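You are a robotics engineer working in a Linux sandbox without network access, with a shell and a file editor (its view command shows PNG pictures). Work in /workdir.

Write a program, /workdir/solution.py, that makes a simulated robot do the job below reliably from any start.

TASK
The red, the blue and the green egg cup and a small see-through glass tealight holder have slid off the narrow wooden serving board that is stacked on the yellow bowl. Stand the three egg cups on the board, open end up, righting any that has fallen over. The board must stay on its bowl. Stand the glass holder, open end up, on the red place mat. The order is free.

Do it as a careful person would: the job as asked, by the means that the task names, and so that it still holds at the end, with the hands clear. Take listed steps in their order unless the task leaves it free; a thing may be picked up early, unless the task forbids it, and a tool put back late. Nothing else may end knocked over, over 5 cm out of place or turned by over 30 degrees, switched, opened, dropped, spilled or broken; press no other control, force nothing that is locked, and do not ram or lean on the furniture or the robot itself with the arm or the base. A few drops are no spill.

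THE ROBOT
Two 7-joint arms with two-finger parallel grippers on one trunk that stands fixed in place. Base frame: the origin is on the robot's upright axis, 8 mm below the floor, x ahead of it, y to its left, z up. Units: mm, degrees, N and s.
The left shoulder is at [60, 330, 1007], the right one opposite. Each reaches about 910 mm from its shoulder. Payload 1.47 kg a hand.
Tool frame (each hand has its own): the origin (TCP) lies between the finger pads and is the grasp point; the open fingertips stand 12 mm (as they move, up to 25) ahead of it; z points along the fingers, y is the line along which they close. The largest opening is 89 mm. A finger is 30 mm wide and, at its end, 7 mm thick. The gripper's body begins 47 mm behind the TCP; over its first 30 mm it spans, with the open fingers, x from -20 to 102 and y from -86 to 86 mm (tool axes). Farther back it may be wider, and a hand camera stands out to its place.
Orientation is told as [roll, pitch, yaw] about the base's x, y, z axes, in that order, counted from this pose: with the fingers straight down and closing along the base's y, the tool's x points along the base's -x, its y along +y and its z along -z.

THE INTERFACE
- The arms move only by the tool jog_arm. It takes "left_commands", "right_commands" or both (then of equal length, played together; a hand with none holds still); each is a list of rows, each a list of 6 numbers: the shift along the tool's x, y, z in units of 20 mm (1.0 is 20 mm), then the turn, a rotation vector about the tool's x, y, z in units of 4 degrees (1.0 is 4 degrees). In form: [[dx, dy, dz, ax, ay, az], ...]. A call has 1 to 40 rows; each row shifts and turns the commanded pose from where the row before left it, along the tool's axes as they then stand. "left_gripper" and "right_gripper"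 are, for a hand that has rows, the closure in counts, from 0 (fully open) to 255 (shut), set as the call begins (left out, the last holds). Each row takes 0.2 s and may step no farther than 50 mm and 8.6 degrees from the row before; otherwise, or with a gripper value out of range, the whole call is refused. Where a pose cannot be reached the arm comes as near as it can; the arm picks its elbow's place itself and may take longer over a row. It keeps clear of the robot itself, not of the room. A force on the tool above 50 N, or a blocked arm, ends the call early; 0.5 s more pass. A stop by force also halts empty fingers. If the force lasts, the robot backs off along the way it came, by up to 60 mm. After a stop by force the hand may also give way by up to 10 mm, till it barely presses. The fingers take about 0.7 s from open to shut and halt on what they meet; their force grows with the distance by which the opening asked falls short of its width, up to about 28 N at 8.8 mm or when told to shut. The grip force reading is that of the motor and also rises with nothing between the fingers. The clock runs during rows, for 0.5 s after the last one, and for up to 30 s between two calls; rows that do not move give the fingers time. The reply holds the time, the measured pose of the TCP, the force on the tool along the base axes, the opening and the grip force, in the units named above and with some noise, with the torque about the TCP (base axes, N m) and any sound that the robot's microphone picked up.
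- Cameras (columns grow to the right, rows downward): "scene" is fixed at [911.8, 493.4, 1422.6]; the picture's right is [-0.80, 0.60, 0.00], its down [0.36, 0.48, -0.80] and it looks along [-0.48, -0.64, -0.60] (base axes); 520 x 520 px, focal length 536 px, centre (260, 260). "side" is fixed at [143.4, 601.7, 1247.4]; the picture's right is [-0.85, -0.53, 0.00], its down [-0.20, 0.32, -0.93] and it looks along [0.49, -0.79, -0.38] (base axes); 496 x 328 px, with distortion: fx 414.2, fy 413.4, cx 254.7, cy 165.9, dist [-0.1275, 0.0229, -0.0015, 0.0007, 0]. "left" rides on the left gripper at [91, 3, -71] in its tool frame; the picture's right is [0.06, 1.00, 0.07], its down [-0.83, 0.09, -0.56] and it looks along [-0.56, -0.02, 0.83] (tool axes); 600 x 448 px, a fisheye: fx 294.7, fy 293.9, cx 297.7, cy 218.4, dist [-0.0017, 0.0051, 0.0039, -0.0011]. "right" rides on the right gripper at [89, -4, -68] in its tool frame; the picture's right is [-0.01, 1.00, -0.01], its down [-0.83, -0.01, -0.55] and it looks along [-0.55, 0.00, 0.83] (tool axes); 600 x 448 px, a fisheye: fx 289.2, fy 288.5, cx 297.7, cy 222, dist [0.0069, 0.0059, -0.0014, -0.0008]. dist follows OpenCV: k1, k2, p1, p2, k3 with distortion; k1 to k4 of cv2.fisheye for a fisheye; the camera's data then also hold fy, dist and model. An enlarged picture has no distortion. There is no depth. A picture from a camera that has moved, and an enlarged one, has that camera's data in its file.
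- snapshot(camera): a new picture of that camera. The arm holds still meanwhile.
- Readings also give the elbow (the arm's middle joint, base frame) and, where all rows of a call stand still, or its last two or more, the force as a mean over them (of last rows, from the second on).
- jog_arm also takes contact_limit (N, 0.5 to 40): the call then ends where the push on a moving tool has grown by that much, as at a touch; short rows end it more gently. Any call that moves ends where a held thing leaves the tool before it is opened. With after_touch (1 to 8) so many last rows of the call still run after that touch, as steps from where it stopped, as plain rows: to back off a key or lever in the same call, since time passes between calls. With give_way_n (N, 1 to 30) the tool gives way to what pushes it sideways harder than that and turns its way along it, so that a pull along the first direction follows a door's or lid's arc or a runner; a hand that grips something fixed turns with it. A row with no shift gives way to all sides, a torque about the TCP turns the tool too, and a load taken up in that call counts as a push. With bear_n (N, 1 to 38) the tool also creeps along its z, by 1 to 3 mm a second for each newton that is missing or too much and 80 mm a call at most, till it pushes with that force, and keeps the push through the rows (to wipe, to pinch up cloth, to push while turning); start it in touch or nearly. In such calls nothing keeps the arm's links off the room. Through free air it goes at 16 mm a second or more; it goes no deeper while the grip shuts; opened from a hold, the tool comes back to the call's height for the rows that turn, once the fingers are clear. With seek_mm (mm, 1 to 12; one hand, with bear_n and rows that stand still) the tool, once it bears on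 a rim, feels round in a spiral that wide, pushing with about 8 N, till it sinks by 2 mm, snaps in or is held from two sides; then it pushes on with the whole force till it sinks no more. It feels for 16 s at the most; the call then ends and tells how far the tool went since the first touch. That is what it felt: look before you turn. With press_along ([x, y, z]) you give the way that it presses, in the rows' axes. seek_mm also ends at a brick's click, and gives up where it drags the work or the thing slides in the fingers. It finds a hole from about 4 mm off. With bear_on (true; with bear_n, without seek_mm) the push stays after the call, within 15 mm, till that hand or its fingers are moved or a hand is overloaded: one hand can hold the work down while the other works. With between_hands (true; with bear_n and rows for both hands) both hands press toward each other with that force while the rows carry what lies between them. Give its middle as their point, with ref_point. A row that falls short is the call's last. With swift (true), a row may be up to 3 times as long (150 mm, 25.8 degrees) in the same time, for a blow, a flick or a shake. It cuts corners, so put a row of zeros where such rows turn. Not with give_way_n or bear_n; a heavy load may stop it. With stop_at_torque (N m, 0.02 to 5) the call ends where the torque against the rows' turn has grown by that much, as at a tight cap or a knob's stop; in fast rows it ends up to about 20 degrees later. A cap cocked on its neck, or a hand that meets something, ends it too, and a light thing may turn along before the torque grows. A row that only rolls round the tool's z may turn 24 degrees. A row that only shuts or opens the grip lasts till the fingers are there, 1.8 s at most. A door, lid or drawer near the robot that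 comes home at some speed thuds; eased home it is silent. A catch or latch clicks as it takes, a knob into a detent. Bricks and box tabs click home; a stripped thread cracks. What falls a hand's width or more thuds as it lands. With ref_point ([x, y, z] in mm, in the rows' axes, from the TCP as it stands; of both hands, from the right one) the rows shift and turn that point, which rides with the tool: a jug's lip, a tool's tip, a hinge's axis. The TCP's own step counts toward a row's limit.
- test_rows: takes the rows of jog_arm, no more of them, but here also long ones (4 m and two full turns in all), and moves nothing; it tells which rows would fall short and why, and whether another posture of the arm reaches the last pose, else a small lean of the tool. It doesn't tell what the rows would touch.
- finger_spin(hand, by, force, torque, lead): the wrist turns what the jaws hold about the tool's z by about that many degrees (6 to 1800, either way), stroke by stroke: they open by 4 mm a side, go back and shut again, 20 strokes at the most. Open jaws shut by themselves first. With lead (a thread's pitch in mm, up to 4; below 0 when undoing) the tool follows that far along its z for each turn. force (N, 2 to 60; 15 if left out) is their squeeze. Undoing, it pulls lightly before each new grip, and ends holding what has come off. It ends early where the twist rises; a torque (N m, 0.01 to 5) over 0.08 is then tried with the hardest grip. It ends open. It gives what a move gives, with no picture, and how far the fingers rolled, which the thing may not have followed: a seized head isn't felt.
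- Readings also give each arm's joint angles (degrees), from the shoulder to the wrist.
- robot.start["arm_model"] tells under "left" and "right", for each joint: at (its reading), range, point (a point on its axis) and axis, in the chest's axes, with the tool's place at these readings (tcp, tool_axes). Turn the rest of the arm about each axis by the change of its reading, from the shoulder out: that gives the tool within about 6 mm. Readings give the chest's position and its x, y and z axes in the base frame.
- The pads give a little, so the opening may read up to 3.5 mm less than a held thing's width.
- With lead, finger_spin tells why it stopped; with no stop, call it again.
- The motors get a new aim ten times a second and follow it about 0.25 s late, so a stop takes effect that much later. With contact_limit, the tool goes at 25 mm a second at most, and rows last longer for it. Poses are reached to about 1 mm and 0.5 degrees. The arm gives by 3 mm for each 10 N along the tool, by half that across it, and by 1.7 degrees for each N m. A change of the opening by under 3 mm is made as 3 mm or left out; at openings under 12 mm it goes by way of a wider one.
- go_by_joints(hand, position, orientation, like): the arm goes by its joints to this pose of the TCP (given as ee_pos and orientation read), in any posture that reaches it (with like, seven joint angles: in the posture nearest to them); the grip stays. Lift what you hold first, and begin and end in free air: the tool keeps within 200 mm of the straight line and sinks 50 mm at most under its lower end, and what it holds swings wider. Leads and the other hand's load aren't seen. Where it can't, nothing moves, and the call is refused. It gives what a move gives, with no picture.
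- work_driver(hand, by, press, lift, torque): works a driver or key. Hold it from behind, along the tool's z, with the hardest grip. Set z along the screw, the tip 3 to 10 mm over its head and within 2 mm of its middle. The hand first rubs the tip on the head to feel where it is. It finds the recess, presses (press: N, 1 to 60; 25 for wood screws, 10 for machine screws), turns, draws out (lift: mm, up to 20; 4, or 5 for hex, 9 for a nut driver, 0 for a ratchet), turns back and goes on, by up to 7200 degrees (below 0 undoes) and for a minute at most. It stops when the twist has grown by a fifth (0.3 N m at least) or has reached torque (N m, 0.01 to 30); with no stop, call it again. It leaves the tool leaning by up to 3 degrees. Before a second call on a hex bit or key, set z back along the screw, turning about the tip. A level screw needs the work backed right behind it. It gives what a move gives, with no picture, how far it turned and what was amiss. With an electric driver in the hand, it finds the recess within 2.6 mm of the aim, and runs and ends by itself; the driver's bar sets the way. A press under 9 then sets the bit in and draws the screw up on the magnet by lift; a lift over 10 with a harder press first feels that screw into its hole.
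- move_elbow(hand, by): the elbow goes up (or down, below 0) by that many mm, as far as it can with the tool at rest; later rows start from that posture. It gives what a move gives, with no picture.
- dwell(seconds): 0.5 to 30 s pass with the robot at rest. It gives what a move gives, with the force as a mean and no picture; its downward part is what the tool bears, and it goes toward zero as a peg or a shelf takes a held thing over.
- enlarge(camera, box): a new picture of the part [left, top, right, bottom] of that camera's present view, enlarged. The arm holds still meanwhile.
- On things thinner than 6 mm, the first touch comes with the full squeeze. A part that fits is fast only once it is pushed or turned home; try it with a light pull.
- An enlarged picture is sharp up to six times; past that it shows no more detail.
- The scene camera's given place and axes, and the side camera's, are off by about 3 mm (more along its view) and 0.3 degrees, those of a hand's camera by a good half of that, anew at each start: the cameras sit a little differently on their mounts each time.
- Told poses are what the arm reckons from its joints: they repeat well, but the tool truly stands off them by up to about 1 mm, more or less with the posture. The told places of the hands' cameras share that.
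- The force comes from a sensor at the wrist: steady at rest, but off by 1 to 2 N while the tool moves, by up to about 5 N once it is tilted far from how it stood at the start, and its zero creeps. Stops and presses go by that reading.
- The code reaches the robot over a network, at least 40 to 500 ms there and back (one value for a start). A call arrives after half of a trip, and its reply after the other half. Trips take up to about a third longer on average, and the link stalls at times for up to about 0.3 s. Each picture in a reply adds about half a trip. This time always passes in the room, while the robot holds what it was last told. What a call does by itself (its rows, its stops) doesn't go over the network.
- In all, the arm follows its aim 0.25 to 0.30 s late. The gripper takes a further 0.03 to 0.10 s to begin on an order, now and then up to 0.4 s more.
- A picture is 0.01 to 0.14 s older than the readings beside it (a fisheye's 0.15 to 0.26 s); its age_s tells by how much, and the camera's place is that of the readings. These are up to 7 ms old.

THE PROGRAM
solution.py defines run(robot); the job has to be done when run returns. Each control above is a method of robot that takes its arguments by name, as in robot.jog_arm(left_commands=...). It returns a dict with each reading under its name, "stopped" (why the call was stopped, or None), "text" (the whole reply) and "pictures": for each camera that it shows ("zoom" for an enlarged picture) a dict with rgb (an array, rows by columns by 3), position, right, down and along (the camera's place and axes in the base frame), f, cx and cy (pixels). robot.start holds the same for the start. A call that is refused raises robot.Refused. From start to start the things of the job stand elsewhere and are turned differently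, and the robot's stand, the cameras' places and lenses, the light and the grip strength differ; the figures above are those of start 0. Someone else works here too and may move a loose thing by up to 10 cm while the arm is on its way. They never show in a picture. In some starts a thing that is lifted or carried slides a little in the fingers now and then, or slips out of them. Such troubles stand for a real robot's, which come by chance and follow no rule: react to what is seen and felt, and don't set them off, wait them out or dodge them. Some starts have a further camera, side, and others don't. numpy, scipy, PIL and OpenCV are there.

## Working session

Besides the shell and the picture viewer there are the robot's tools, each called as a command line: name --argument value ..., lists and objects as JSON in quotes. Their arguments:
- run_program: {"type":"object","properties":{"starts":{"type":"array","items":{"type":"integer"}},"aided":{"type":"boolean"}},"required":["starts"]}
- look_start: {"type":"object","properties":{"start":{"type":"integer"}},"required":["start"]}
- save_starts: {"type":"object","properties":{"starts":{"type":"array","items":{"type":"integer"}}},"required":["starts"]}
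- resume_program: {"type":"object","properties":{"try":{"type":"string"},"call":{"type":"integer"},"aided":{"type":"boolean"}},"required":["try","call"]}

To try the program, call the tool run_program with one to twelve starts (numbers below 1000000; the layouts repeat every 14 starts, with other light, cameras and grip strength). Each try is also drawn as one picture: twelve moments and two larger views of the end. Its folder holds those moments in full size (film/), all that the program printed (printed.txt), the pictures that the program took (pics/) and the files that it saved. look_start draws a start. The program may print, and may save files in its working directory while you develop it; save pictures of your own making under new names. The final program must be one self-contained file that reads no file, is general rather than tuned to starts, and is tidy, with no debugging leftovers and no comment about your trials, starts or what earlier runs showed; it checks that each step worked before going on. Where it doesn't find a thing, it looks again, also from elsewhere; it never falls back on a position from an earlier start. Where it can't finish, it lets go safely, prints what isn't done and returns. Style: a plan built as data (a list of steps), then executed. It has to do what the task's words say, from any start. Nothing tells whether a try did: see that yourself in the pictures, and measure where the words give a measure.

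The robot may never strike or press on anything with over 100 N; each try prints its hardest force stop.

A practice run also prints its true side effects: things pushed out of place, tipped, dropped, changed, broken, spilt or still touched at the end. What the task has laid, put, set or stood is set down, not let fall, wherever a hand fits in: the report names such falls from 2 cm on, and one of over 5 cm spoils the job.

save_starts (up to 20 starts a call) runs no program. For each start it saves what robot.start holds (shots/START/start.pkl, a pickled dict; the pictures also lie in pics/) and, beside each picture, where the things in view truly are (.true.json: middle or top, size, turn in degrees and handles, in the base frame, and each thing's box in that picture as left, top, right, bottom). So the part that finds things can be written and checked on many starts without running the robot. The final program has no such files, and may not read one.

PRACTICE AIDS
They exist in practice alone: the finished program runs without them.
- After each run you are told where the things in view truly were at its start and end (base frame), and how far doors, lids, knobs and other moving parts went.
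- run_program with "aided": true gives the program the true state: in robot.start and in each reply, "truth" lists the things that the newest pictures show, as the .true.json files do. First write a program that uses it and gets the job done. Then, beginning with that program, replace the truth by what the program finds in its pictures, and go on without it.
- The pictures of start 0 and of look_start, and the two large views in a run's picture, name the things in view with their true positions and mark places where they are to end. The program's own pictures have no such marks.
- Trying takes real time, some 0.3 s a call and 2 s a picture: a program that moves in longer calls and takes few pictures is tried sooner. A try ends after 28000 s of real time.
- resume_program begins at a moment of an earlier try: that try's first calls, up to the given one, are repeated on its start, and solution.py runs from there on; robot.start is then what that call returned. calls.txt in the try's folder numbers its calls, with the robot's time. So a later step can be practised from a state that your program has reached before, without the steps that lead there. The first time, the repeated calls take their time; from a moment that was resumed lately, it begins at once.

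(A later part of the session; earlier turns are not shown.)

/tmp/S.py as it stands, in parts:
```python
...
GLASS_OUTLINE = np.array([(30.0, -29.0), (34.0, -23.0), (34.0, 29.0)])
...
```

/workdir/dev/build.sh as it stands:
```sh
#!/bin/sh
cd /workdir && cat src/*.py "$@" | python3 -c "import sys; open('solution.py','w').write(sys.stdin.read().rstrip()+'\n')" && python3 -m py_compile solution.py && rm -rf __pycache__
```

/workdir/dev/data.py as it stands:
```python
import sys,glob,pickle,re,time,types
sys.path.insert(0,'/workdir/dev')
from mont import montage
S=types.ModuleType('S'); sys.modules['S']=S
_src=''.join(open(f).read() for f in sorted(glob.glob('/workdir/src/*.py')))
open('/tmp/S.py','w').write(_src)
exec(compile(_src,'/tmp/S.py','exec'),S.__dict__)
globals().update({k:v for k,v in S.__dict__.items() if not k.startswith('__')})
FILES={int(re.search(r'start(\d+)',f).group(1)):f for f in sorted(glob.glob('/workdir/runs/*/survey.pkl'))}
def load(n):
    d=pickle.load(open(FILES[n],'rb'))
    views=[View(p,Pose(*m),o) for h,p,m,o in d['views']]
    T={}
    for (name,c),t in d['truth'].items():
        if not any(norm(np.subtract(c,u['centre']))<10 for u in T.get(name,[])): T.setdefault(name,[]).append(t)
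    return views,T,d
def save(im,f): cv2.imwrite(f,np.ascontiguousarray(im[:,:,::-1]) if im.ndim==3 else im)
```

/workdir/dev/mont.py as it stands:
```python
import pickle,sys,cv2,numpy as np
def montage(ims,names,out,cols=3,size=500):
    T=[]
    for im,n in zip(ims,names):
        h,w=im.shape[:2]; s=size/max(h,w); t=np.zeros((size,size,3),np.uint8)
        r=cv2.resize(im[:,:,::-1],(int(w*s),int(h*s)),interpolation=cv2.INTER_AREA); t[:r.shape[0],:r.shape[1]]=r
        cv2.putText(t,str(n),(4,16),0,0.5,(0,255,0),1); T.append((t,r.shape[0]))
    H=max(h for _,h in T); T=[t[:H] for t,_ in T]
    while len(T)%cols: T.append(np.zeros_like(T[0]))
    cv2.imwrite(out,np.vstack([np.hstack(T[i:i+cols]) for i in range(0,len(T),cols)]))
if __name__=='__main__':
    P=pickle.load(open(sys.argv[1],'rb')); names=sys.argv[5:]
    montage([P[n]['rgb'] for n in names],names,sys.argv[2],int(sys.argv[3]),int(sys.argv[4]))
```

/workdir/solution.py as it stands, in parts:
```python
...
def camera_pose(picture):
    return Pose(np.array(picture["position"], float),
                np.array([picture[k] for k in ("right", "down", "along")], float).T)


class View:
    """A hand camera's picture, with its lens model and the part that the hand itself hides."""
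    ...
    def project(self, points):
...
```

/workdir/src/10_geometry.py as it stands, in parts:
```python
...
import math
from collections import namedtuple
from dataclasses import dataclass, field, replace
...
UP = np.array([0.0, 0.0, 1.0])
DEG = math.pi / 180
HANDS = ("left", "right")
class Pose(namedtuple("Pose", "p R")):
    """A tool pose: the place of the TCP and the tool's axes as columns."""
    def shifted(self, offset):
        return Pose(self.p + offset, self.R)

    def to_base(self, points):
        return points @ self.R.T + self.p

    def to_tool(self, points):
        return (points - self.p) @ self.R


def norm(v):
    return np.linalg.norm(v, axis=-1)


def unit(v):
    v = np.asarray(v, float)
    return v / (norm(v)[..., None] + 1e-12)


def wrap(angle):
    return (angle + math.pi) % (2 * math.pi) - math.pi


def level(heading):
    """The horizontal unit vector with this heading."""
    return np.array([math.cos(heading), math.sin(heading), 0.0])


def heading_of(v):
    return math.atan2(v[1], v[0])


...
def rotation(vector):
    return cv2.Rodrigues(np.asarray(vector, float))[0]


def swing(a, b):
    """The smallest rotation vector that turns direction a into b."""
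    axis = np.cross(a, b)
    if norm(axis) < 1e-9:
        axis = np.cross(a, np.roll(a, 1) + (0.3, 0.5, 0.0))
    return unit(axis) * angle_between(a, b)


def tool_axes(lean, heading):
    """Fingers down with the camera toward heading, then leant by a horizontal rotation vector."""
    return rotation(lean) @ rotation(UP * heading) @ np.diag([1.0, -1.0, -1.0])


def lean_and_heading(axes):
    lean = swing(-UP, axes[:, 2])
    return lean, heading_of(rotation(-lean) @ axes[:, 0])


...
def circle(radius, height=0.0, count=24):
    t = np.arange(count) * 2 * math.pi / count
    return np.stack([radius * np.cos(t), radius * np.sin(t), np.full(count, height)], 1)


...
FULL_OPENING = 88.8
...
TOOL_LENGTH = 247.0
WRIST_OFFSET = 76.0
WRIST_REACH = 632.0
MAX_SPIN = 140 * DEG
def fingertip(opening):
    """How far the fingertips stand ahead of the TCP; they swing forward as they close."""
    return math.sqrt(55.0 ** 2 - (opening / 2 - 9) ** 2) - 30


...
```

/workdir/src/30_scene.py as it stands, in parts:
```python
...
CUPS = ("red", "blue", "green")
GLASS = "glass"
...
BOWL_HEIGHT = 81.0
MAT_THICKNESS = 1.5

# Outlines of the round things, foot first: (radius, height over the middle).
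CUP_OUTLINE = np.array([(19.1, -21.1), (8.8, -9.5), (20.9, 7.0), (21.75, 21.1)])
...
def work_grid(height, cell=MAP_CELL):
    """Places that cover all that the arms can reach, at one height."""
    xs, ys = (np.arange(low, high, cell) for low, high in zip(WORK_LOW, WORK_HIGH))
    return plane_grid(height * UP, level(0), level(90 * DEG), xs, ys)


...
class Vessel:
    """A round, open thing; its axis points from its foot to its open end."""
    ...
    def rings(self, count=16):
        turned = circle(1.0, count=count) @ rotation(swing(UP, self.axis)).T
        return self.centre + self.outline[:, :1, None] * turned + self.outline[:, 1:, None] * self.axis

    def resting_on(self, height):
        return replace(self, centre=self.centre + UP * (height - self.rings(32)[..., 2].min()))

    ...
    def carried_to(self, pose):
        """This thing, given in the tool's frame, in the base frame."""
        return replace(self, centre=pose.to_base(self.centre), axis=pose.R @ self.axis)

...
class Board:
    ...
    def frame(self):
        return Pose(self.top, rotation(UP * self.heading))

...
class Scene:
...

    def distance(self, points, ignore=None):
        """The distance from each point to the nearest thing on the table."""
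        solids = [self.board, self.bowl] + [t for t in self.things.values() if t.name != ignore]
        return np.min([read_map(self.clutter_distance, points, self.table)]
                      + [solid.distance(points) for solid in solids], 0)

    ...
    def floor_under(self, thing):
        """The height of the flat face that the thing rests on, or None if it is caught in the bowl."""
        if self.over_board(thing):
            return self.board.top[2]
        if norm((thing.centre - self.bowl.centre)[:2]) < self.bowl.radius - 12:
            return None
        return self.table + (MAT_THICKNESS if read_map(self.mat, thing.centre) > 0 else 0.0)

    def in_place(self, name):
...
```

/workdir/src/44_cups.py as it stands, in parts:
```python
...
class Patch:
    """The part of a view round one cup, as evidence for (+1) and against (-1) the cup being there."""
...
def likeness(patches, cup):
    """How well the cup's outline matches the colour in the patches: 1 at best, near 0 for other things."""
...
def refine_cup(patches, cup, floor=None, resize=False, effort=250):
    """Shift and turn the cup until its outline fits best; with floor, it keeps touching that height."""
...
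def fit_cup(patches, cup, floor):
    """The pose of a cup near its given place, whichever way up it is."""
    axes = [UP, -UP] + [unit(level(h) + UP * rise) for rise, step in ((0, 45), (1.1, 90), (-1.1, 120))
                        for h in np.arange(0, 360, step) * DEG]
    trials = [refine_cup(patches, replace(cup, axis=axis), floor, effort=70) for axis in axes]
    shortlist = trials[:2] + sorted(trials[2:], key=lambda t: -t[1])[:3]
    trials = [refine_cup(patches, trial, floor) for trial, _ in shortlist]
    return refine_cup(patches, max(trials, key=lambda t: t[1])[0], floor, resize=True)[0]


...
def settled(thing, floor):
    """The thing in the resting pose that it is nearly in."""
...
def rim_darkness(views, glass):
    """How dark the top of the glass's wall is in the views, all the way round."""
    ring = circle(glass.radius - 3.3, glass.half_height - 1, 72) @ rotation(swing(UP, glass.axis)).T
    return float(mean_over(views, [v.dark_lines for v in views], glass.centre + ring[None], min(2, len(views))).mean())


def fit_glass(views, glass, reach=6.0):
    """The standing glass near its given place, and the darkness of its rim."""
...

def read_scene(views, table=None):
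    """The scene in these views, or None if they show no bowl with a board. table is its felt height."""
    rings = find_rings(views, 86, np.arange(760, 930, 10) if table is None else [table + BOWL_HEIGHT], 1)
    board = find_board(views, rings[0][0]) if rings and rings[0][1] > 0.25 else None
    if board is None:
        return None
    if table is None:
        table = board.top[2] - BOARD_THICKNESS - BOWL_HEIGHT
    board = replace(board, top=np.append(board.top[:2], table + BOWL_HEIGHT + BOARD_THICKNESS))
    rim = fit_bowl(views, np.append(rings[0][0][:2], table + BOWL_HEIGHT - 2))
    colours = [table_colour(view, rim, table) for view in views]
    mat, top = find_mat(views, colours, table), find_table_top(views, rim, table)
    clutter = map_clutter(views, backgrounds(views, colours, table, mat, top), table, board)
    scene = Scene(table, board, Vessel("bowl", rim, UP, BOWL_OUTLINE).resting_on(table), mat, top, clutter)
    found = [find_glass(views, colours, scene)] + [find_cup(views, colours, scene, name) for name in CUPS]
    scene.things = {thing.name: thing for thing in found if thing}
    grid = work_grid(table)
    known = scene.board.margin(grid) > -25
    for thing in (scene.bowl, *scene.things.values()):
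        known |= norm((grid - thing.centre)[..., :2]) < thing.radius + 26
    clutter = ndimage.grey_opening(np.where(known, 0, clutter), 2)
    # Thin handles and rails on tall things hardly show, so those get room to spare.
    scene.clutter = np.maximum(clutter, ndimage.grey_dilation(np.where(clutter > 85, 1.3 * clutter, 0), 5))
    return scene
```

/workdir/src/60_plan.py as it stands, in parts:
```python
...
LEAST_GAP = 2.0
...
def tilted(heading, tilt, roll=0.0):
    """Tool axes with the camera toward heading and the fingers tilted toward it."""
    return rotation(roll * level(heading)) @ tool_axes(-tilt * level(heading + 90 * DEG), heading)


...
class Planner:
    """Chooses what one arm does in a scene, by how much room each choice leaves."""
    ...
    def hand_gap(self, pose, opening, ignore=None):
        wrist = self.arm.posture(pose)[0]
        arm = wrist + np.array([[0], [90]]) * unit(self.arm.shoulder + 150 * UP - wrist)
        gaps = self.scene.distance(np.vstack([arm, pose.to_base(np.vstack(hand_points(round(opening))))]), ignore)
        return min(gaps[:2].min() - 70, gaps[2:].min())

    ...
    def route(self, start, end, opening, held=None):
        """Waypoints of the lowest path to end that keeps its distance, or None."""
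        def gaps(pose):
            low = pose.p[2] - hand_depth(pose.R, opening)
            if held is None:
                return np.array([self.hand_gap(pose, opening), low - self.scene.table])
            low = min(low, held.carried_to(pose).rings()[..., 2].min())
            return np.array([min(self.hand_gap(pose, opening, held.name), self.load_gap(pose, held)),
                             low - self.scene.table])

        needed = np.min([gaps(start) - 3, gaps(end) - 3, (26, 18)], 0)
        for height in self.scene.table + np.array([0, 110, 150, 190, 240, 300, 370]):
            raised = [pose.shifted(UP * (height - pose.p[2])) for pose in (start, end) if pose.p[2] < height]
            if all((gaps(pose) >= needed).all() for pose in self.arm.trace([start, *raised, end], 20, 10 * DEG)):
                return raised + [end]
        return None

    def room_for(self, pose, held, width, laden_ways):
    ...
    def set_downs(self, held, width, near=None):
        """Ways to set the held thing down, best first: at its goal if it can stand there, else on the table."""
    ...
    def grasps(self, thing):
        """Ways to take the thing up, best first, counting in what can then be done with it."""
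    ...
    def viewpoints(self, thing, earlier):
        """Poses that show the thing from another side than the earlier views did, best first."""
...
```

```bash
cd /workdir && python3 - <<'E'
import re
def sub(f,a,b):
    s=open(f).read(); assert s.count(a)==1,(f,a,s.count(a)); open(f,'w').write(s.replace(a,b))
sub('src/44_cups.py','''    clutter = ndimage.grey_opening(np.where(known, 0, clutter), 2)
''','''    clutter = ndimage.grey_opening(np.where(known, 0, clutter), 2)
    clutter[top < 20] = np.minimum(clutter[top < 20], CHAIR_BACK)
''')
sub('src/44_cups.py','''    return refine_cup(patches, max(trials, key=lambda t: t[1])[0], floor, resize=True)[0]
''','''    cup, _ = refine_cup(patches, max(trials, key=lambda t: t[1])[0], floor, resize=True, effort=400)
    return replace(cup, outline=CUP_OUTLINE)
''')
sub('src/30_scene.py','MAT_THICKNESS = 1.5\n','MAT_THICKNESS = 1.5\nCHAIR_BACK = 115.0\n')
sub('src/30_scene.py','''    def distance(self, points, ignore=None):''','''    def raised(self, by):
        def lifted(thing):
            return replace(thing, centre=thing.centre + by * UP)

        return replace(self, table=self.table + by, board=replace(self.board, top=self.board.top + by * UP),
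                       bowl=lifted(self.bowl), things={name: lifted(t) for name, t in self.things.items()})

    def distance(self, points, ignore=None):''')
sub('src/60_plan.py','''        needed = np.min([gaps(start) - 3, gaps(end) - 3, (26, 18)], 0)
        for height in self.scene.table + np.array([0, 110, 150, 190, 240, 300, 370]):
            raised = [pose.shifted(UP * (height - pose.p[2])) for pose in (start, end) if pose.p[2] < height]
            if all((gaps(pose) >= needed).all() for pose in self.arm.trace([start, *raised, end], 20, 10 * DEG)):
                return raised + [end]
        return None
''','''        def shaft(pose):
            """A place at or beside the pose from which the hand can rise, and the gap on that way."""
            def gap_by(place):
                return min(gaps(stop)[0] for stop in self.arm.trace([pose, place, place.shifted(140 * UP)], 14, 1))

            options = [(gap_by(pose), pose)]
            if options[0][0] < min(gaps(pose)[0] - 3, 14):
                options += [(gap_by(pose.shifted(side)), pose.shifted(side)) for side in circle(40.0, count=8)]
            return max(options, key=lambda option: option[0])

        (first_gap, first), (last_gap, last) = shaft(start), shaft(end)
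        roomy = np.min([gaps(start) - 3, gaps(end) - 3, (26, 18)], 0)
        for wanted in (min(first_gap, last_gap) - 2, 5):
            needed = np.minimum(roomy, (max(wanted, LEAST_GAP), math.inf))
            for height in self.scene.table + np.array([0, 110, 140, 170, 200, 240, 300, 370]):
                over = [pose.shifted(UP * max(height - pose.p[2], 0)) for pose in (first, last)]
                path = [start, end] if height == self.scene.table else [start, first, *over, last, end]
                path = [b for a, b in zip(path, path[1:]) if norm(a.p - b.p) > 0.1 or b is end]
                if all((gaps(pose) >= needed).all() for pose in self.arm.trace([start] + path, 14, 8 * DEG)):
                    return path
        return None
''')
E
cat > src/50_arm.py <<'E'
# ---------------------------------------------------------------- the arms

STILL = [0.0] * 6
ROW_TURN = 8.4 * DEG


class Setback(Exception):
    """A step did not work out; the robot has to look again and plan anew."""


class Arm:
    """One arm with its gripper and camera."""

    def __init__(self, robot, hand):
        self.robot, self.hand, self.reading = robot, hand, robot.start
        self.shoulder = np.add(robot.start["chest position"], robot.start["arm_model"][hand]["point"][0])
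        self.side = 1 if hand == "left" else -1
        lens = camera_pose(robot.start["pictures"][hand])
        self.camera = Pose(self.pose.to_tool(lens.p), self.pose.R.T @ lens.R)
        self.first_view = View(robot.start["pictures"][hand], self.camera, self.opening)

    @property
    def pose(self):
        turn = Rotation.from_euler("xyz", self.reading[self.hand + "_orientation"], degrees=True)
        return Pose(np.array(self.reading[self.hand + "_ee_pos"], float),
                    turn.as_matrix() @ np.diag([-1.0, 1.0, -1.0]))

    @property
    def opening(self):
        return self.reading[self.hand + "_gripper_width"]

    def bearing(self, point):
        return heading_of(point - self.shoulder)

    def posture(self, pose):
        """Where the wrist is at this pose, and how far the tool is spun from the middle of its range."""
        lean, heading = lean_and_heading(pose.R)
        flange = pose.p - TOOL_LENGTH * pose.R[:, 2]
        bearing = self.bearing(flange)
        return flange - WRIST_OFFSET * rotation(lean) @ level(bearing), wrap(heading - bearing)

    def strain(self, pose):
        """A cost that is zero at easy poses and infinite at those out of reach."""
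        wrist, spin = self.posture(pose)
        stretch, spread = norm(wrist - self.shoulder), norm((wrist - self.shoulder)[:2])
        if stretch > WRIST_REACH or spread < 170 or abs(spin) > MAX_SPIN:
            return math.inf
        return (max(0.0, stretch - WRIST_REACH + 40) / 40 + max(0.0, 250 - spread) / 60
                + (spin / MAX_SPIN) ** 4)

    def between(self, start, end, step, turn):
        """Poses along a straight move, turning the way that stays inside the wrist's range."""
        leans, headings = zip(lean_and_heading(start.R), lean_and_heading(end.R))
        spin = self.posture(end)[1] - self.posture(start)[1]
        sweep = spin + wrap(headings[1] - headings[0] - spin)
        if abs(wrap(sweep)) < 20 * DEG:
            sweep = wrap(sweep)
        count = math.ceil(max(norm(end.p - start.p) / step, (abs(sweep) + norm(leans[1] - leans[0])) / turn, 1))
        return [Pose(start.p + t * (end.p - start.p),
                     tool_axes(leans[0] + t * (leans[1] - leans[0]), headings[0] + t * sweep))
                for t in np.arange(1, count + 1) / count]

    def trace(self, waypoints, step, turn):
        return [pose for a, b in zip(waypoints, waypoints[1:]) for pose in self.between(a, b, step, turn)]

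    def rows(self, waypoints, step, turn=ROW_TURN):
        poses = [self.pose] + self.trace([self.pose] + list(waypoints), step, turn)
        return [[*(a.to_tool(b.p) / 20).tolist(),
                 *(Rotation.from_matrix(a.R.T @ b.R).as_rotvec(degrees=True) / 4).tolist()]
                for a, b in zip(poses, poses[1:])]

    def can_follow(self, waypoints):
        for coarse in (1, 1.5, 2.5):
            rows = self.rows(waypoints, 70 * coarse, 20 * DEG * coarse)
            if len(rows) <= 40:
                break
        try:
            reply = self.robot.test_rows(**{self.hand + "_commands": rows})
        except self.robot.Refused:
            return False
        return "fall short" not in reply["text"]

    def jog(self, rows, opening=None, **options):
        """Play rows; returns why they were stopped, or None."""
        if opening is not None:
            options[self.hand + "_gripper"] = int(np.clip(255 * (1 - opening / FULL_OPENING), 0, 255))
        for first in range(0, len(rows), 40):
            try:
                self.reading = self.robot.jog_arm(**{self.hand + "_commands": rows[first:first + 40]}, **options)
            except self.robot.Refused as refusal:
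                raise Setback(f"the {self.hand} arm refused a move: {refusal}") from refusal
            if self.reading["stopped"]:
                return self.reading["stopped"]
        return None

    def move(self, waypoints, step=40.0, **options):
        stopped = self.jog(self.rows(waypoints, step) + [STILL] * 2, **options)
        if stopped:
            raise Setback(f"the {self.hand} arm was stopped: {stopped}")
        if norm(self.pose.p - waypoints[-1].p) > 6:
            raise Setback(f"the {self.hand} arm fell short")

    def set_opening(self, opening):
        self.jog([STILL] * 4, opening)

    def sink_to_touch(self, expected):
        """Go straight down until something is felt, slowly near the expected height of the TCP."""
        for margin, step in ((6.0, 2.0), (-10.0, 0.45)):
            drop = self.pose.p[2] - expected - margin
            if drop > 0 and self.jog(self.rows([self.pose.shifted(-drop * UP)], step), contact_limit=3.0):
                return
        raise Setback(f"the {self.hand} hand felt nothing under it")

    def unwind(self):
        """Turn the wrist's last joint away from the end of its range."""
        angle = self.reading[self.hand + "_joint angles"][6]
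        if abs(angle) > 110:
            self.jog([STILL[:5] + [math.copysign(2.0, angle * self.side)]] * 8)

    def aim(self, eye, target, roll=0.0):
        """The tool pose that puts the camera at eye, looking at target."""
        along = unit(target - eye)
        axes = tool_axes(np.zeros(3), self.bearing(eye) + roll)
        axes = rotation(swing(axes @ self.camera.R[:, 2], -UP)) @ axes
        axes = rotation(swing(-UP, along)) @ axes
        return Pose(eye - axes @ self.camera.p, axes)

    def snapshot(self):
        return View(self.robot.snapshot(camera=self.hand)["pictures"][self.hand], self.camera, self.opening)

    def zoom(self, centre, radius=62.0):
        """An enlarged view of what lies round this place."""
        lens, place = self.first_view, self.pose.to_tool(centre)
        half = min(lens.focal[0] * math.atan2(radius, norm(place - self.camera.p)), 170)
        middle = np.clip(lens.project(lens.tool.to_base(place)), half, np.array(lens.shape[::-1]) - half - 1)
        box = [int(v) for v in (*(middle - half), *(middle + half))]
        return View(self.robot.enlarge(camera=self.hand, box=box)["pictures"]["zoom"], self.camera, self.opening)


E
cat > src/70_job.py <<'E'
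# ---------------------------------------------------------------- the job

Step = namedtuple("Step", "action things", defaults=[()])

# Where the left camera stands and looks in a survey; the right one mirrors it. The arm rests at the last.
LOOKOUTS = np.array([((480, 170, 1190), (520, 150, 750)), ((740, 140, 1180), (680, 120, 750)),
                     ((760, 440, 1180), (660, 330, 750)), ((480, 540, 1180), (520, 400, 750))], float)
SQUEEZE = 14.0
MAX_ROUNDS = 40
MAX_ATTEMPTS = 8
MAX_CHOICES = 25


def way_from(pose, offsets):
    return [pose.shifted(offset) for offset in offsets]


class Job:
    """The robot, what it knows of the table, and the actions that plans are made of."""

    def __init__(self, robot):
        self.arms = [Arm(robot, hand) for hand in HANDS]
        self.arm = None           # the arm that is away from its rest
        self.way_out = []         # waypoints that lead its hand out of a tight place
        self.grip = None          # how it holds its load
        self.scene = None
        self.felt_table = None
        self.views = []           # from the last survey
        self.close_ups = []       # of the thing that was inspected last
        self.surveyed = False     # whether nothing was handled since the last survey
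        self.attempts = Counter()

    def plan(self):
        """The steps from here to the end of the job, as far as the scene is known."""
        scene = self.scene
        if not self.surveyed:
            return [Step(self.survey)]
        if self.felt_table is None and self.attempts["table"] < 3:
            return [Step(self.feel_table)]
        names = [name for name in self.left_to_do() if self.attempts[name] < MAX_ATTEMPTS]
        found = sorted((name for name in names if name in scene.things), key=self.turn_of)
        steps = [Step(action, (name,)) for name in found for action in (self.inspect, self.pick, self.put)]
        return steps or [Step(self.search, (name,)) for name in names[:1]]

    def left_to_do(self):
        return [name for name in (GLASS, *CUPS) if self.scene is None or not self.scene.in_place(name)]

    def turn_of(self, name):
        """The glass comes first, then cups that lean on others, then the standing ones, the roomiest first."""
        thing = self.scene.things[name]
        leaning = 22 * DEG < thing.tilt < 70 * DEG
        return (name != GLASS, not leaning, thing.tilt > 70 * DEG,
                -self.scene.distance(thing.centre + UP * np.array([[0], [50]]), name).min())

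    # ---- moving about

    def rest(self):
        """Bring the working arm back to its rest, high over its side of the table."""
        arm = self.arm
        if arm is not None:
            end = arm.aim(*LOOKOUTS[-1] * (1, arm.side, 1))
            above = arm.pose.shifted(UP * max(end.p[2] - arm.pose.p[2], 0))
            arm.move(Planner(self.scene, arm).route(arm.pose, end, arm.opening) or [above, end])
            self.arm = None

    def call_on(self, place, second_choice=False):
        """Make the arm that is nearer to this place the working one."""
        arm = sorted(self.arms, key=lambda arm: norm(arm.shoulder - place))[second_choice]
        if arm is not self.arm:
            self.rest()
        self.arm = arm
        return arm

    def choose(self, planner, options, poses_of, opening, held=None):
        """The first option whose poses the arm can get to and go through, and the route there."""
        for _, option in itertools.islice(options, MAX_CHOICES):
            poses = poses_of(option)
            route = planner.route(self.arm.pose, poses[0], opening(option), held)
            if route and self.arm.can_follow(route + poses[1:]):
                return option, route
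        raise Setback(f"the {self.arm.hand} arm finds no clear way")

    def back_out(self):
        if self.way_out:
            self.arm.move(self.way_out, 8.0)
            self.way_out = []

    # ---- looking

    def survey(self):
        """Look over the whole table with both hands' cameras."""
        self.rest()
        self.views = []
        for arm in reversed(self.arms):
            arm.unwind()
            for lookout in LOOKOUTS * (1, arm.side, 1):
                arm.move([arm.aim(*lookout)], opening=FULL_OPENING)
                self.views.append(arm.snapshot())
        self.take_stock(self.views)

    def take_stock(self, views):
        scene = read_scene(views, self.felt_table)
        if scene is None:
            raise Setback("the board on its bowl is not to be seen")
        self.scene, self.surveyed = scene, True

    def visit(self, thing, earlier):
        """Bring the camera to where it sees the thing from a new side."""
        planner = Planner(self.scene, self.arm, thing.name)
        _, route = self.choose(planner, planner.viewpoints(thing, earlier), lambda pose: [pose], lambda _: FULL_OPENING)
        self.arm.move(route, opening=FULL_OPENING)

    def search(self, name):
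        """Look under the board's ends and round the bowl for a thing that the survey did not show."""
        self.attempts[name] += 3
        board, views = self.scene.board, []
        for offset in ((-120, 0), (120, 0), (0, 105), (0, -105)):
            hideout = Vessel(name, board.frame.to_base(np.append(offset, 0)), UP, CUP_OUTLINE)
            hideout = hideout.resting_on(self.scene.table)
            self.call_on(hideout.centre)
            for count in (0, 1):
                self.visit(hideout, views[len(views) - count:])
                views.append(self.arm.snapshot())
        self.take_stock(self.views + views)

    def feel_table(self):
        """Touch the bare table with the fingertips to learn its exact height."""
        self.attempts["table"] += 1
        arm = self.call_on(self.arms[0].shoulder, self.attempts["table"] == 3)
        planner = Planner(self.scene, arm)
        poses = [Pose(spot + fingertip(0) * UP, tilted(arm.bearing(spot), 0.0)) for spot in planner.free_spots]
        pose, route = self.choose(planner, enumerate(poses), lambda pose: way_from(pose, (40 * UP, -10 * UP)),
                                  lambda _: FULL_OPENING)
        arm.move(route, opening=0.0)
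        arm.move([pose.shifted(16 * UP)], contact_limit=4.0)
        self.way_out = route[-1:]
        arm.sink_to_touch(pose.p[2])
        error = arm.pose.p[2] - pose.p[2]
        self.back_out()
        if abs(error) > 9:
            raise Setback("the touch does not agree with the pictures")
        self.scene = self.scene.raised(error)
        self.felt_table = self.scene.table

    def inspect(self, name):
        """Look at the thing closely from two sides, to see exactly where and how it lies."""
        self.attempts[name] += 1
        scene, thing = self.scene, self.scene.things[name]
        goal = work_grid(scene.table).reshape(-1, 3)[scene.mat.argmax()] if name == GLASS else thing.centre
        self.call_on((thing.centre + goal) / 2, self.attempts[name] in (5, 7))
        self.close_ups = []
        for _ in range(2):
            self.visit(thing, self.close_ups)
            self.close_ups.append(self.arm.zoom(thing.centre))
        self.locate(thing, self.close_ups, any_way_up=True)

    def locate(self, thing, views, any_way_up=False):
        found = refit(self.scene, thing, views, any_way_up)
        if found is None:
            raise Setback(f"the {thing.name} one is not where it was expected")
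        self.scene.things[thing.name] = found
        return found

    # ---- handling

    def holds_load(self):
        return self.grip is not None and self.arm.opening > self.grip.width - SQUEEZE + 4

    def check_load(self):
        if not self.holds_load():
            raise Setback(f"the {self.grip.held.name} one is not in the fingers")

    def pick(self, name):
        """Grip the thing and lift it clear."""
        if self.scene.in_place(name):
            return
        arm, thing = self.arm, self.scene.things[name]
        planner = Planner(self.scene, arm, name)
        grip, route = self.choose(
            planner, planner.grasps(thing),
            lambda g: way_from(g.pose, [*g.empty_way[::-1], 0, *g.laden_way]), lambda g: g.opening)
        arm.move(route, opening=grip.opening)
        last_look = arm.zoom(thing.centre)
        shift = self.locate(thing, self.close_ups + [last_look] * 2).centre - thing.centre
        if norm(shift) > 6:
            raise Setback(f"the {name} one has moved")
        grip = grip._replace(pose=grip.pose.shifted(shift * (1, 1, 0)))
        self.surveyed, self.way_out = False, way_from(grip.pose, grip.empty_way)
        arm.move(self.way_out[::-1] + [grip.pose], 4.0, contact_limit=4.0)
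        self.grip = grip
        arm.set_opening(grip.width - SQUEEZE)
        self.check_load()
        if arm.opening > grip.width + 6:
            raise Setback(f"the {name} one sits askew in the fingers")
        arm.move(way_from(grip.pose, grip.laden_way), 6.0)
        self.way_out = []
        self.check_load()

    def put(self, name):
        """Set the load down: at its goal, or on the table if it has to be gripped anew."""
        if self.grip is None:
            return
        arm, held, width = self.arm, self.grip.held, self.grip.width
        planner = Planner(self.scene, arm, name)
        rest, route = self.choose(
            planner, planner.set_downs(held, width, arm.pose),
            lambda g: way_from(g.pose, [*g.laden_way[::-1], 0, *g.empty_way]), lambda _: width, held)
        arm.zoom(held.carried_to(arm.pose).centre)
        arm.move(route, 22.0)
        self.check_load()
        arm.zoom(held.carried_to(arm.pose).centre)
        arm.snapshot()
        arm.move(way_from(rest.pose, [*rest.laden_way[::-1], 18 * UP]), 4.0, contact_limit=4.0)
        arm.sink_to_touch(rest.pose.p[2])
        self.check_load()
        thing = held.carried_to(arm.pose)
        self.release(rest)
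        self.scene.things[name] = thing = settled(thing, self.scene.floor_under(thing))
        self.back_out()
        self.locate(thing, [arm.zoom(thing.centre)])

    def release(self, grip):
        self.way_out = way_from(self.arm.pose, grip.empty_way)
        self.arm.set_opening(grip.opening)
        self.grip = None

    def recover(self):
        """After a setback: set a load down where it is, and lead the hand out into the open."""
        self.surveyed = False
        if self.grip is not None:
            if self.holds_load() and not self.way_out:
                thing = self.grip.held.carried_to(self.arm.pose)
                floor = self.scene.floor_under(thing) or self.scene.table
                self.arm.sink_to_touch(self.arm.pose.p[2] - thing.rings()[..., 2].min() + floor)
            self.release(self.grip)
        self.back_out()


def execute(steps):
    """Carry out the steps in order; False if one of them met with a setback."""
    try:
        for step in steps:
            step.action(*step.things)
    except Setback as setback:
        print(f"Setback: {setback}.")
        return False
    return True


def run(robot):
    job = Job(robot)
    for _ in range(MAX_ROUNDS):
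        steps = job.plan()
        if not steps:
            break
        if not execute(steps):
            execute([Step(job.recover)])
    execute([Step(job.rest)])
    for name in job.left_to_do():
        print("Not done:", "the glass holder does not stand on the mat." if name == GLASS
              else f"the {name} egg cup does not stand on the board.")
E
python3 - <<'E'
def sub(f,a,b):
    s=open(f).read(); assert s.count(a)==1,(f,a,s.count(a)); open(f,'w').write(s.replace(a,b))
sub('/workdir/src/10_geometry.py','from collections import namedtuple','from collections import Counter, namedtuple')
sub('/workdir/src/44_cups.py','''def read_scene(views, table=None):''','''def refit(scene, thing, views, any_way_up):
    """The thing as these close views show it near its given place, or None if one of them does not."""
    floor = scene.floor_under(thing)
    if thing.name == GLASS:
        glass, _ = fit_glass(views, thing, 12.0)
        return glass if min(rim_darkness([view], glass) for view in views) > 0.1 else None
    patches = [Patch(view, thing.name, thing.centre, 0.8, scene.hidden if floor else None) for view in views]
    cup = fit_cup(patches, thing, floor) if any_way_up else refine_cup(patches, thing, floor)[0]
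    agreed = all(likeness([patch], cup) > 0.45 for patch in patches if patch.openness > 0.6)
    return settled(cup, floor) if agreed and likeness(patches, cup) > 0.5 else None


def read_scene(views, table=None):''')
E
cat > dev/debug.py <<'E'


import pickle as _pk, time as _tm, traceback as _tb
np.set_printoptions(precision=1, suppress=True, linewidth=200, floatmode='fixed')
_LOG=[]; _T={}; _REC=[]
def _log(*a): _LOG.append(' '.join(str(x) for x in a))
class _Spy:
    def __init__(s, r): s.r=r; s.start=r.start; s.Refused=r.Refused; s.n=0; s.t=0
    def __getattr__(s, k):
        def f(**kw):
            out=getattr(s.r,k)(**kw); s.n+=1; s.t=out.get('time',s.t)
            if 'truth' in out and out.get('pictures'): _T['now']=out['truth']
            if k=='test_rows' and 'fall short' in out['text']: _log('   short:',out['text'][:160].replace('\n',' '))
            if k=='jog_arm':
                h='left' if 'left_commands' in kw else 'right'
                if out['stopped']: _log('   #%d stop:'%s.n,str(out['stopped'])[:90],out[h+'_ee_pos'],out[h+'_contact_force'],out[h+'_gripper_width'])
                for line in out['text'].split('\n'):
                    if 'sound' in line.lower() or 'heard' in line.lower(): _log('   #%d'%s.n,line[:150])
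            return out
        return f
def _true(th):
    c=[t for t in _T.get('now',[]) if t['name']==('tealight holder' if th.name==GLASS else 'egg cup')]
    if not c: return ''
    t=min(c,key=lambda t:norm(th.centre-t['centre'])); return 'err %s tilt %s'%(th.centre-t['centre'],t.get('tilt'))
def _desc(g):
    R=g.pose.R; return 'p%s h%.0f t%.0f r%.0f w%.0f+%.0f held%s %s'%(g.pose.p,lean_and_heading(R)[1]/DEG,math.atan2(R[2,0],-R[2,2])/DEG,math.asin(R[2,1])/DEG,g.width,g.opening-g.width,g.held.centre,g.held.axis)
_vinit=View.__init__
def _vi(self,picture,mount,opening):
    _vinit(self,picture,mount,opening); p=dict(picture); p['rgb']=cv2.imencode('.jpg',p['rgb'],[1,97,cv2.IMWRITE_JPEG_SAMPLING_FACTOR,cv2.IMWRITE_JPEG_SAMPLING_FACTOR_444])[1]; j=_T.get('job')
    self.id=len(_REC)
    _REC.append(dict(kind='view',pic=p,mount=tuple(mount),opening=opening,truth=_T.get('now'),step=_T.get('step'),call=_T['spy'].n,
       held=j and j.grip and (j.grip.held.name,j.grip.held.centre,j.grip.held.axis),
       things=j and j.scene and {k:(t.centre,t.axis) for k,t in j.scene.things.items()},
       scene=j and j.scene and (j.scene.table,(j.scene.board.top,j.scene.board.heading,j.scene.board.length,j.scene.board.width),j.scene.bowl.centre)))
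View.__init__=_vi
def _wrap(name):
    f=getattr(Job,name)
    def g(self,*a,**k):
        _T['job']=self; t0=_tm.process_time()
        top=name not in ('choose','locate','release','take_stock','look_at_load','check_board')
        if top: _T['step']=(name,)+a; _log('#%d t%.0f'%(_T['spy'].n,_T['spy'].t),name,*a)
        try: r=f(self,*a,**k)
        except Setback as e:
            if top: _log('  SETBACK',e)
            raise
        if name=='choose' and isinstance(r[0],Grip): _log('   ',_desc(r[0]),'gap%.1f'%a[0].hand_gap(r[0].pose,r[0].opening,a[0].name),'top%.0f'%(max(p.p[2] for p in r[1])-self.scene.table),'cpu%.0f'%(_tm.process_time()-t0))
        if name=='locate': _log('    at',r.centre,'tilt%.0f'%(r.tilt/DEG),_true(r))
        if name=='look_at_load': _log('    load',r.centre,r.axis,'tilt%.0f'%(r.carried_to(self.arm.pose).tilt/DEG),_true(r.carried_to(self.arm.pose)))
        if name=='release': _log('    release dz %.1f'%(self.arm.pose.p[2]-a[0].pose.p[2]))
        if name=='pick' and self.grip: _log('    opening',self.arm.opening)
        if name=='feel_table': _log('    table %.1f'%self.felt_table,[t['foot_top_z'][0] for t in _T.get('now',[]) if t['name']=='egg cup'][:1])
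        if name=='take_stock': _log('    table %.1f board'%self.scene.table,self.scene.board.top,'%.1f'%(self.scene.board.heading/DEG),*['| %s %s %.0f'%(n,t.centre.round().astype(int),t.tilt/DEG) for n,t in self.scene.things.items()],'cpu%.0f'%(_tm.process_time()-t0))
        return r
    setattr(Job,name,g)
for _n in ('survey','search','feel_table','inspect','pick','put','recover','choose','locate','release','take_stock','look_at_load','check_board'):
    if hasattr(Job,_n): _wrap(_n)
_run=run
def run(robot):
    _T['spy']=_Spy(robot)
    try: _run(_T['spy'])
    except Exception: print(_tb.format_exc()[-700:]); _log(_tb.format_exc())
    _log('end #%d t%.0f cpu%.0f'%(_T['spy'].n,_T['spy'].t,_tm.process_time()))
    open('log.txt','w').write('\n'.join(_LOG)+'\n'); _pk.dump(_REC,open('rec.pkl','wb'))
E
dev/build.sh dev/debug.py; df -h . | tail -1
```

```text
/dev/vda        252G  2.0G   80G   3% /
```

run_program --starts '[5]' --aided true

```text
start 5: the program ran to its end; ended at 720 s after 262 calls; force stops 0; side effects: egg cup tipped; egg cup on the floor; egg cup was dropped, not set down; picture: runs/007_start5/film.png
truly, at the start (base frame, mm): egg cup middle [528.0, 133.0, 775.0], turned -55.0 degrees; serving board middle [602.0, -106.0, 838.0], turned 96.0 degrees; egg cup middle [595.0, 226.0, 775.0], turned -40.0 degrees; egg cup middle [658.0, 273.0, 775.0], turned -174.0 degrees; tealight holder middle [472.0, -225.0, 783.0], turned -107.0 degrees; place mat middle [575.0, -521.0, 755.0], its own corners [[423.0, -287.0, 755.0], [394.0, -733.0, 755.0], [727.0, -754.0, 755.0], [755.0, -308.0, 755.0]], 100% lying open; enamel bowl middle [601.0, -101.0, 794.0], turned -84.0 degrees
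truly, at the end (base frame, mm): egg cup middle [607.0, -152.0, 861.0], turned -60.0 degrees; serving board middle [602.0, -106.0, 838.0], turned 96.0 degrees; egg cup middle [-147.0, 617.0, 27.0], turned -86.0 degrees; egg cup middle [600.0, -97.0, 861.0], turned 89.0 degrees; tealight holder middle [577.0, -553.0, 784.0], turned -147.0 degrees; place mat middle [575.0, -521.0, 755.0], its own corners [[423.0, -287.0, 755.0], [394.0, -733.0, 755.0], [727.0, -754.0, 755.0], [755.0, -308.0, 755.0]], 100% lying open
truly, parts that move: coffee mill crank turns from 0 (shut) to 360 (open) degrees: -0 at the start, -0 to -0 on the way, -0 at the end; coffee mill drawer slides from 0 (shut) to 85 (open) mm: 0 at the start, 0 to 0 on the way, 0 at the end; lighter button slides from 0 (shut) to 5 (open) mm: -0 at the start, -0 to -0 on the way, -0 at the end; kitchen scale tare button slides from 0 (shut) to 2 (open) mm: -0 at the start, -0 to -0 on the way, -0 at the end
Setback: the glass one has moved.
Setback: the left arm was stopped: stopped in row 19 (left hand): the force on the tool changed by as much as was asked; the commanded pose now lies on the row's line, as far along as the tool got.
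Setback: the left hand felt nothing under it.
Setback: the left hand felt nothing under it.
solution.py:638: RuntimeWarning: invalid value encountered in cast
  pixels = (16 * (q[..., :2] / q[..., 2:] * self.range / self.cell + self.half)).round().astype(np.int32)
Setback: the left arm finds no clear way.
Setback: the left hand felt nothing under it.
Not done: the blue egg cup does not stand on the board.
```

```bash
cd /workdir && cut -c1-230 runs/007_start5/log.txt
```

```text
#0 t0 survey
    table 756.8 board [ 602.6 -102.1  843.4] 96.5 | glass [ 470 -222  786] 0 | red [660 277 778] 0 | blue [596 230 778] 0 | green [529 135 778] 0 cpu19
#18 t32 feel_table
   #23 stop: stopped in row 27 (left hand): the force on the tool changed by as much as was asked; the  [629.8, 495.4, 778.4] [0.2, 0.4, 0.4] 0.0
    table 754.1 [754.0]
#24 t68 inspect glass
    at [ 470.5 -221.5  783.1] tilt0 err [-1.5  3.5  0.1] tilt 0
#31 t80 pick glass
    p[ 470.5 -220.1  791.0] h90 t-10 r-0 w68+19 held[0.0 0.0 8.0] [-0.2 -0.0 -1.0] gap10.3 top106 cpu5
    at [ 468.1 -228.2  783.1] tilt0 err [-3.9 -3.2  0.1] tilt 0
  SETBACK the glass one has moved
#34 t88 recover
#34 t88 survey
    table 754.1 board [ 602.8 -101.9  840.7] 96.6 | glass [ 470 -222  783] 0 | red [660 276 775] 0 | blue [596 230 775] 0 | green [530 135 775] 0 cpu14
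#51 t119 inspect glass
    at [ 470.8 -222.4  783.1] tilt0 err [-1.2  2.6  0.1] tilt 0
#57 t142 pick glass
    p[ 470.8 -222.4  791.1] h0 t0 r0 w68+19 held[0.0 0.0 8.0] [ 0.0  0.0 -1.0] gap13.4 top107 cpu3
    at [ 470.3 -222.9  783.1] tilt0 err [-1.7  2.1  0.1] tilt 0
    opening 64.8
#63 t160 put glass
    p[ 576.0 -552.0  792.6] h-38 t0 r0 w68+19 held[0.0 0.0 8.0] [ 0.0  0.0 -1.0] gap17.6 top110 cpu0
   #71 stop: stopped in row 20 (right hand): the force on the tool changed by as much as was asked; the [576.0, -551.8, 792.2] [-0.3, -0.1, -0.7] 64.8
    release dz -0.5
    at [ 573.4 -547.8  784.6] tilt0 err [-3.6  5.2  0.6] tilt 0
#74 t181 inspect green
    at [529.1 135.6 775.2] tilt0 err [1.1 2.6 0.2] tilt 0
#81 t192 pick green
    p[519.9 138.9 807.9] h-20 t20 r0 w44+19 held[-2.0  0.0 34.0] [ 0.3  0.0 -0.9] gap47.1 top120 cpu8
    at [528.9 134.9 775.2] tilt0 err [0.9 1.9 0.2] tilt 0
   #85 stop: stopped in row 19 (left hand): the force on the tool changed by as much as was asked; the  [517.5, 138.8, 816.5] [0.1, 0.9, 1.3] 62.6
  SETBACK the left arm was stopped: stopped in row 19 (left hand): the force on the tool changed by as much as was asked; the commanded pose now lies on the row's line, as far along as the tool got
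#85 t210 recover
#86 t213 survey
    table 754.1 board [ 602.9 -102.7  840.7] 96.5 | glass [ 574 -550  783] 0 | red [660 276 775] 0 | blue [596 230 775] 0 | green [506  84 775] 0 cpu21
#103 t240 inspect green
    at [507.1  82.8 775.2] tilt0 err [0.1 0.8 0.2] tilt 0
#109 t271 pick green
    p[498.7  87.7 807.9] h-30 t20 r0 w44+19 held[-2.0  0.0 34.0] [ 0.3  0.0 -0.9] gap49.4 top120 cpu9
    at [507.3  82.7 775.2] tilt0 err [0.3 0.7 0.2] tilt 0
    opening 40.0
#115 t295 put green
    p[ 600.9 -146.4  894.5] h-39 t20 r0 w44+19 held[-2.0  0.0 34.0] [ 0.3  0.0 -0.9] gap25.1 top170 cpu0
   #123 stop: stopped in row 22 (left hand): the force on the tool changed by as much as was asked; the  [599.9, -145.9, 893.7] [0.2, 0.2, 0.2] 40.0
    release dz -0.8
    at [ 609.4 -152.4  861.8] tilt0 err [ 2.4 -0.4  0.8] tilt 0
#126 t315 inspect red
    at [659.1 274.9 775.2] tilt0 err [1.1 1.9 0.2] tilt 0
#132 t324 pick red
    p[653.9 271.9 808.7] h30 t10 r0 w44+19 held[ 0.0  0.0 34.0] [ 0.2  0.0 -1.0] gap35.0 top124 cpu15
    at [658.2 275.6 775.2] tilt0 err [0.2 2.6 0.2] tilt 0
    opening 40.0
#138 t354 put red
    p[600.2 -92.4 895.3] h-69 t10 r0 w44+19 held[ 0.0  0.0 34.0] [ 0.2  0.0 -1.0] gap23.0 top171 cpu0
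   #146 stop: stopped in row 20 (left hand): the force on the tool changed by as much as was asked; the  [599.4, -92.4, 895.2] [0.3, 0.2, 0.0] 40.0
    release dz -0.1
    at [602.7 -97.6 861.8] tilt0 err [ 2.7 -0.6  0.8] tilt 0
#149 t375 inspect blue
    at [596.2 228.3 775.2] tilt0 err [1.2 2.3 0.2] tilt 0
#155 t383 pick blue
    p[590.3 229.3 808.7] h-10 t10 r0 w44+19 held[ 0.0  0.0 34.0] [ 0.2  0.0 -1.0] gap110.3 top124 cpu13
    at [596.2 228.5 775.2] tilt0 err [1.2 2.5 0.2] tilt 0
    opening 40.0
#161 t412 put blue
    p[594.0 -37.7 895.3] h-69 t10 r0 w44+19 held[ 0.0  0.0 34.0] [ 0.2  0.0 -1.0] gap22.6 top171 cpu0
  SETBACK the left hand felt nothing under it
#169 t430 recover
  SETBACK the left hand felt nothing under it
#170 t432 survey
   #180 heard: thud
    table 754.1 board [ 603.0 -102.5  840.7] 96.4 | glass [ 574 -550  783] 0 | red [602 -94 862] 0 | green [ 608 -151  862] 0 cpu25
#187 t460 search blue
    table 754.1 board [ 602.5 -102.9  840.7] 96.4 | glass [ 574 -550  783] 0 | red [597 -97 862] 0 | green [ 607 -153  862] 0 cpu28
#213 t542 search blue
    table 754.1 board [ 602.1 -102.8  840.7] 96.4 | glass [ 574 -550  783] 0 | red [597 -95 862] 0 | blue [1022   95  784] 125 | green [ 606 -151  862] 0 cpu30
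#239 t620 inspect blue
  SETBACK the left arm finds no clear way
#240 t654 recover
  SETBACK the left hand felt nothing under it
#245 t692 survey
    table 754.1 board [ 603.2 -102.5  840.7] 96.4 | glass [ 574 -550  783] 0 | red [603 -94 862] 0 | green [ 608 -150  862] 0 cpu22
end #262 t719 cpu242
```

View /workdir/runs/007_start5/film.png

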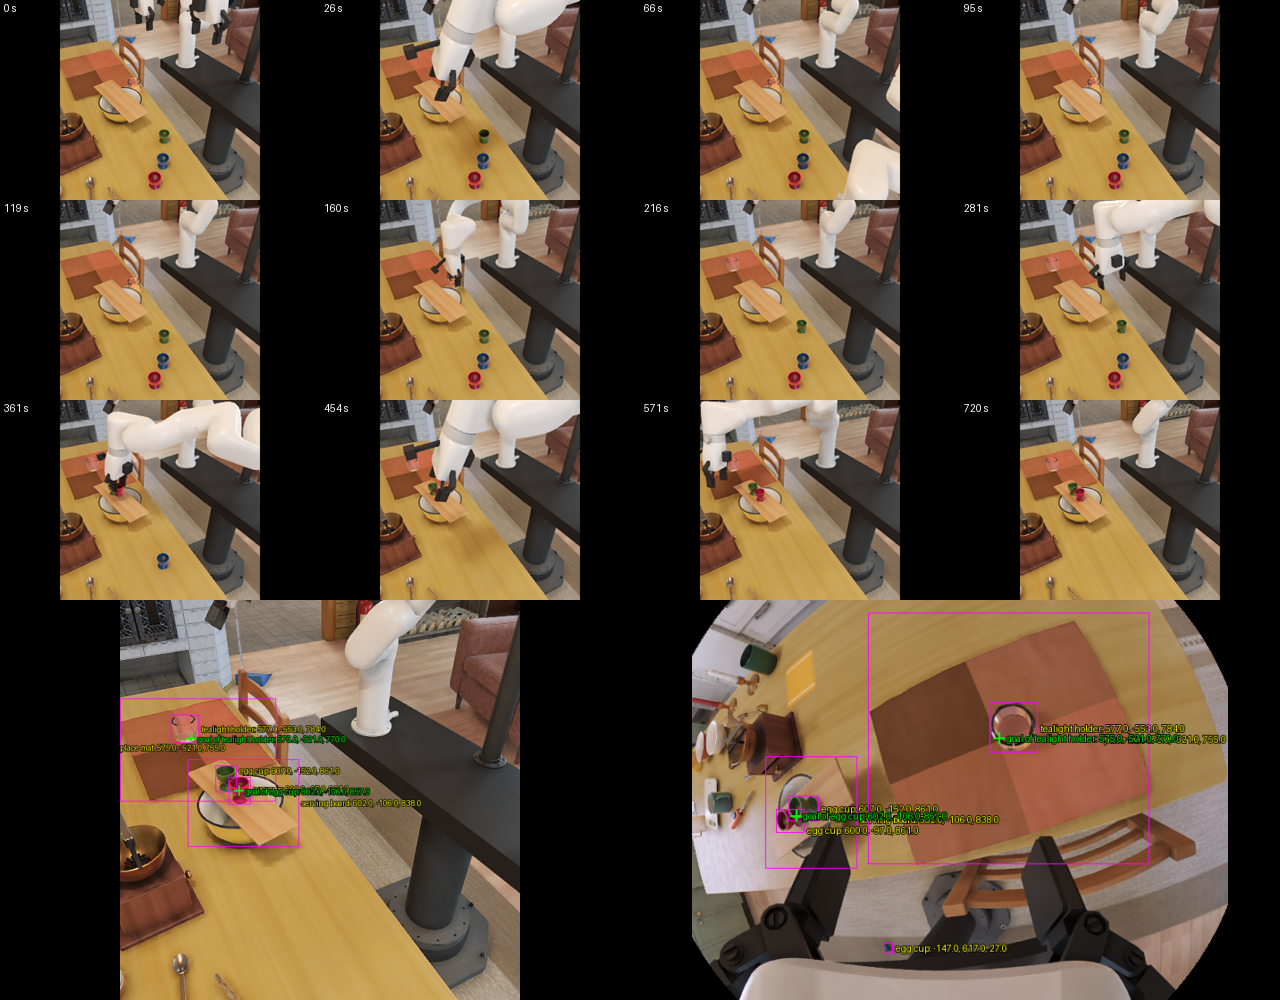

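```bash
cd /workdir && sed -n '83,87p;164,172p' runs/007_start5/calls.txt | cut -c1-260; cat >> dev/data.py <<'E'
def rec(run):
    R=pickle.load(open(glob.glob(f'/workdir/runs/{run}*/rec.pkl')[0],'rb'))
    for r in R: r['pic']['rgb']=cv2.imdecode(r['pic']['rgb'],1)
    return R
def view_of(r): return View(r['pic'],Pose(*r['mount']),r['opening'])
def vessel(n,c,a): return Vessel(n,c,a,GLASS_OUTLINE if n==GLASS else CUP_OUTLINE)
def draw(v,th,im,col=(0,255,255)):
    for ring in th.rings(32): cv2.polylines(im,[np.int32(np.clip(v.project(ring),-5000,5000))],True,col,1)
    return im
E
cat > dev/show.py <<'E'
"""show.py RUN FIRSTCALL LASTCALL [cols size]: pictures taken between two calls, with believed outlines"""
import sys; sys.path.insert(0,'dev')
from data import *
R=rec(sys.argv[1]); rngs=[tuple(map(int,x.split('-'))) for x in sys.argv[2].split(',')]
ims=[];names=[]
for r in R:
    if any(g[0]<=r['call']<=g[-1] for g in rngs):
        v=view_of(r); im=v.rgb.copy()
        if r['held']: draw(v,vessel(*r['held']).carried_to(v.tool),im)
        elif r['things'] and len(r['step'])>1 and r['step'][1] in r['things']: draw(v,vessel(r['step'][1],*r['things'][r['step'][1]]),im)
        ims.append(im); names.append('%d %s'%(r['call'],' '.join(map(str,r['step'] or ()))))
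montage(ims,names,'view/a.png',int(sys.argv[3]) if len(sys.argv)>3 else 4,int(sys.argv[4]) if len(sys.argv)>4 else 330)
E
python3 dev/show.py 007 25-34,65-68,84,163-168,171-172
```

```text
83 204.7 s jog_arm
84 205.0 s enlarge
85 209.8 s jog_arm
86 212.7 s jog_arm
87 216.1 s jog_arm
164 417.2 s jog_arm
165 417.5 s enlarge
166 417.9 s snapshot
167 420.1 s jog_arm
168 422.3 s jog_arm
169 430.1 s jog_arm
170 431.7 s jog_arm
171 436.2 s jog_arm
172 439.3 s jog_arm
```

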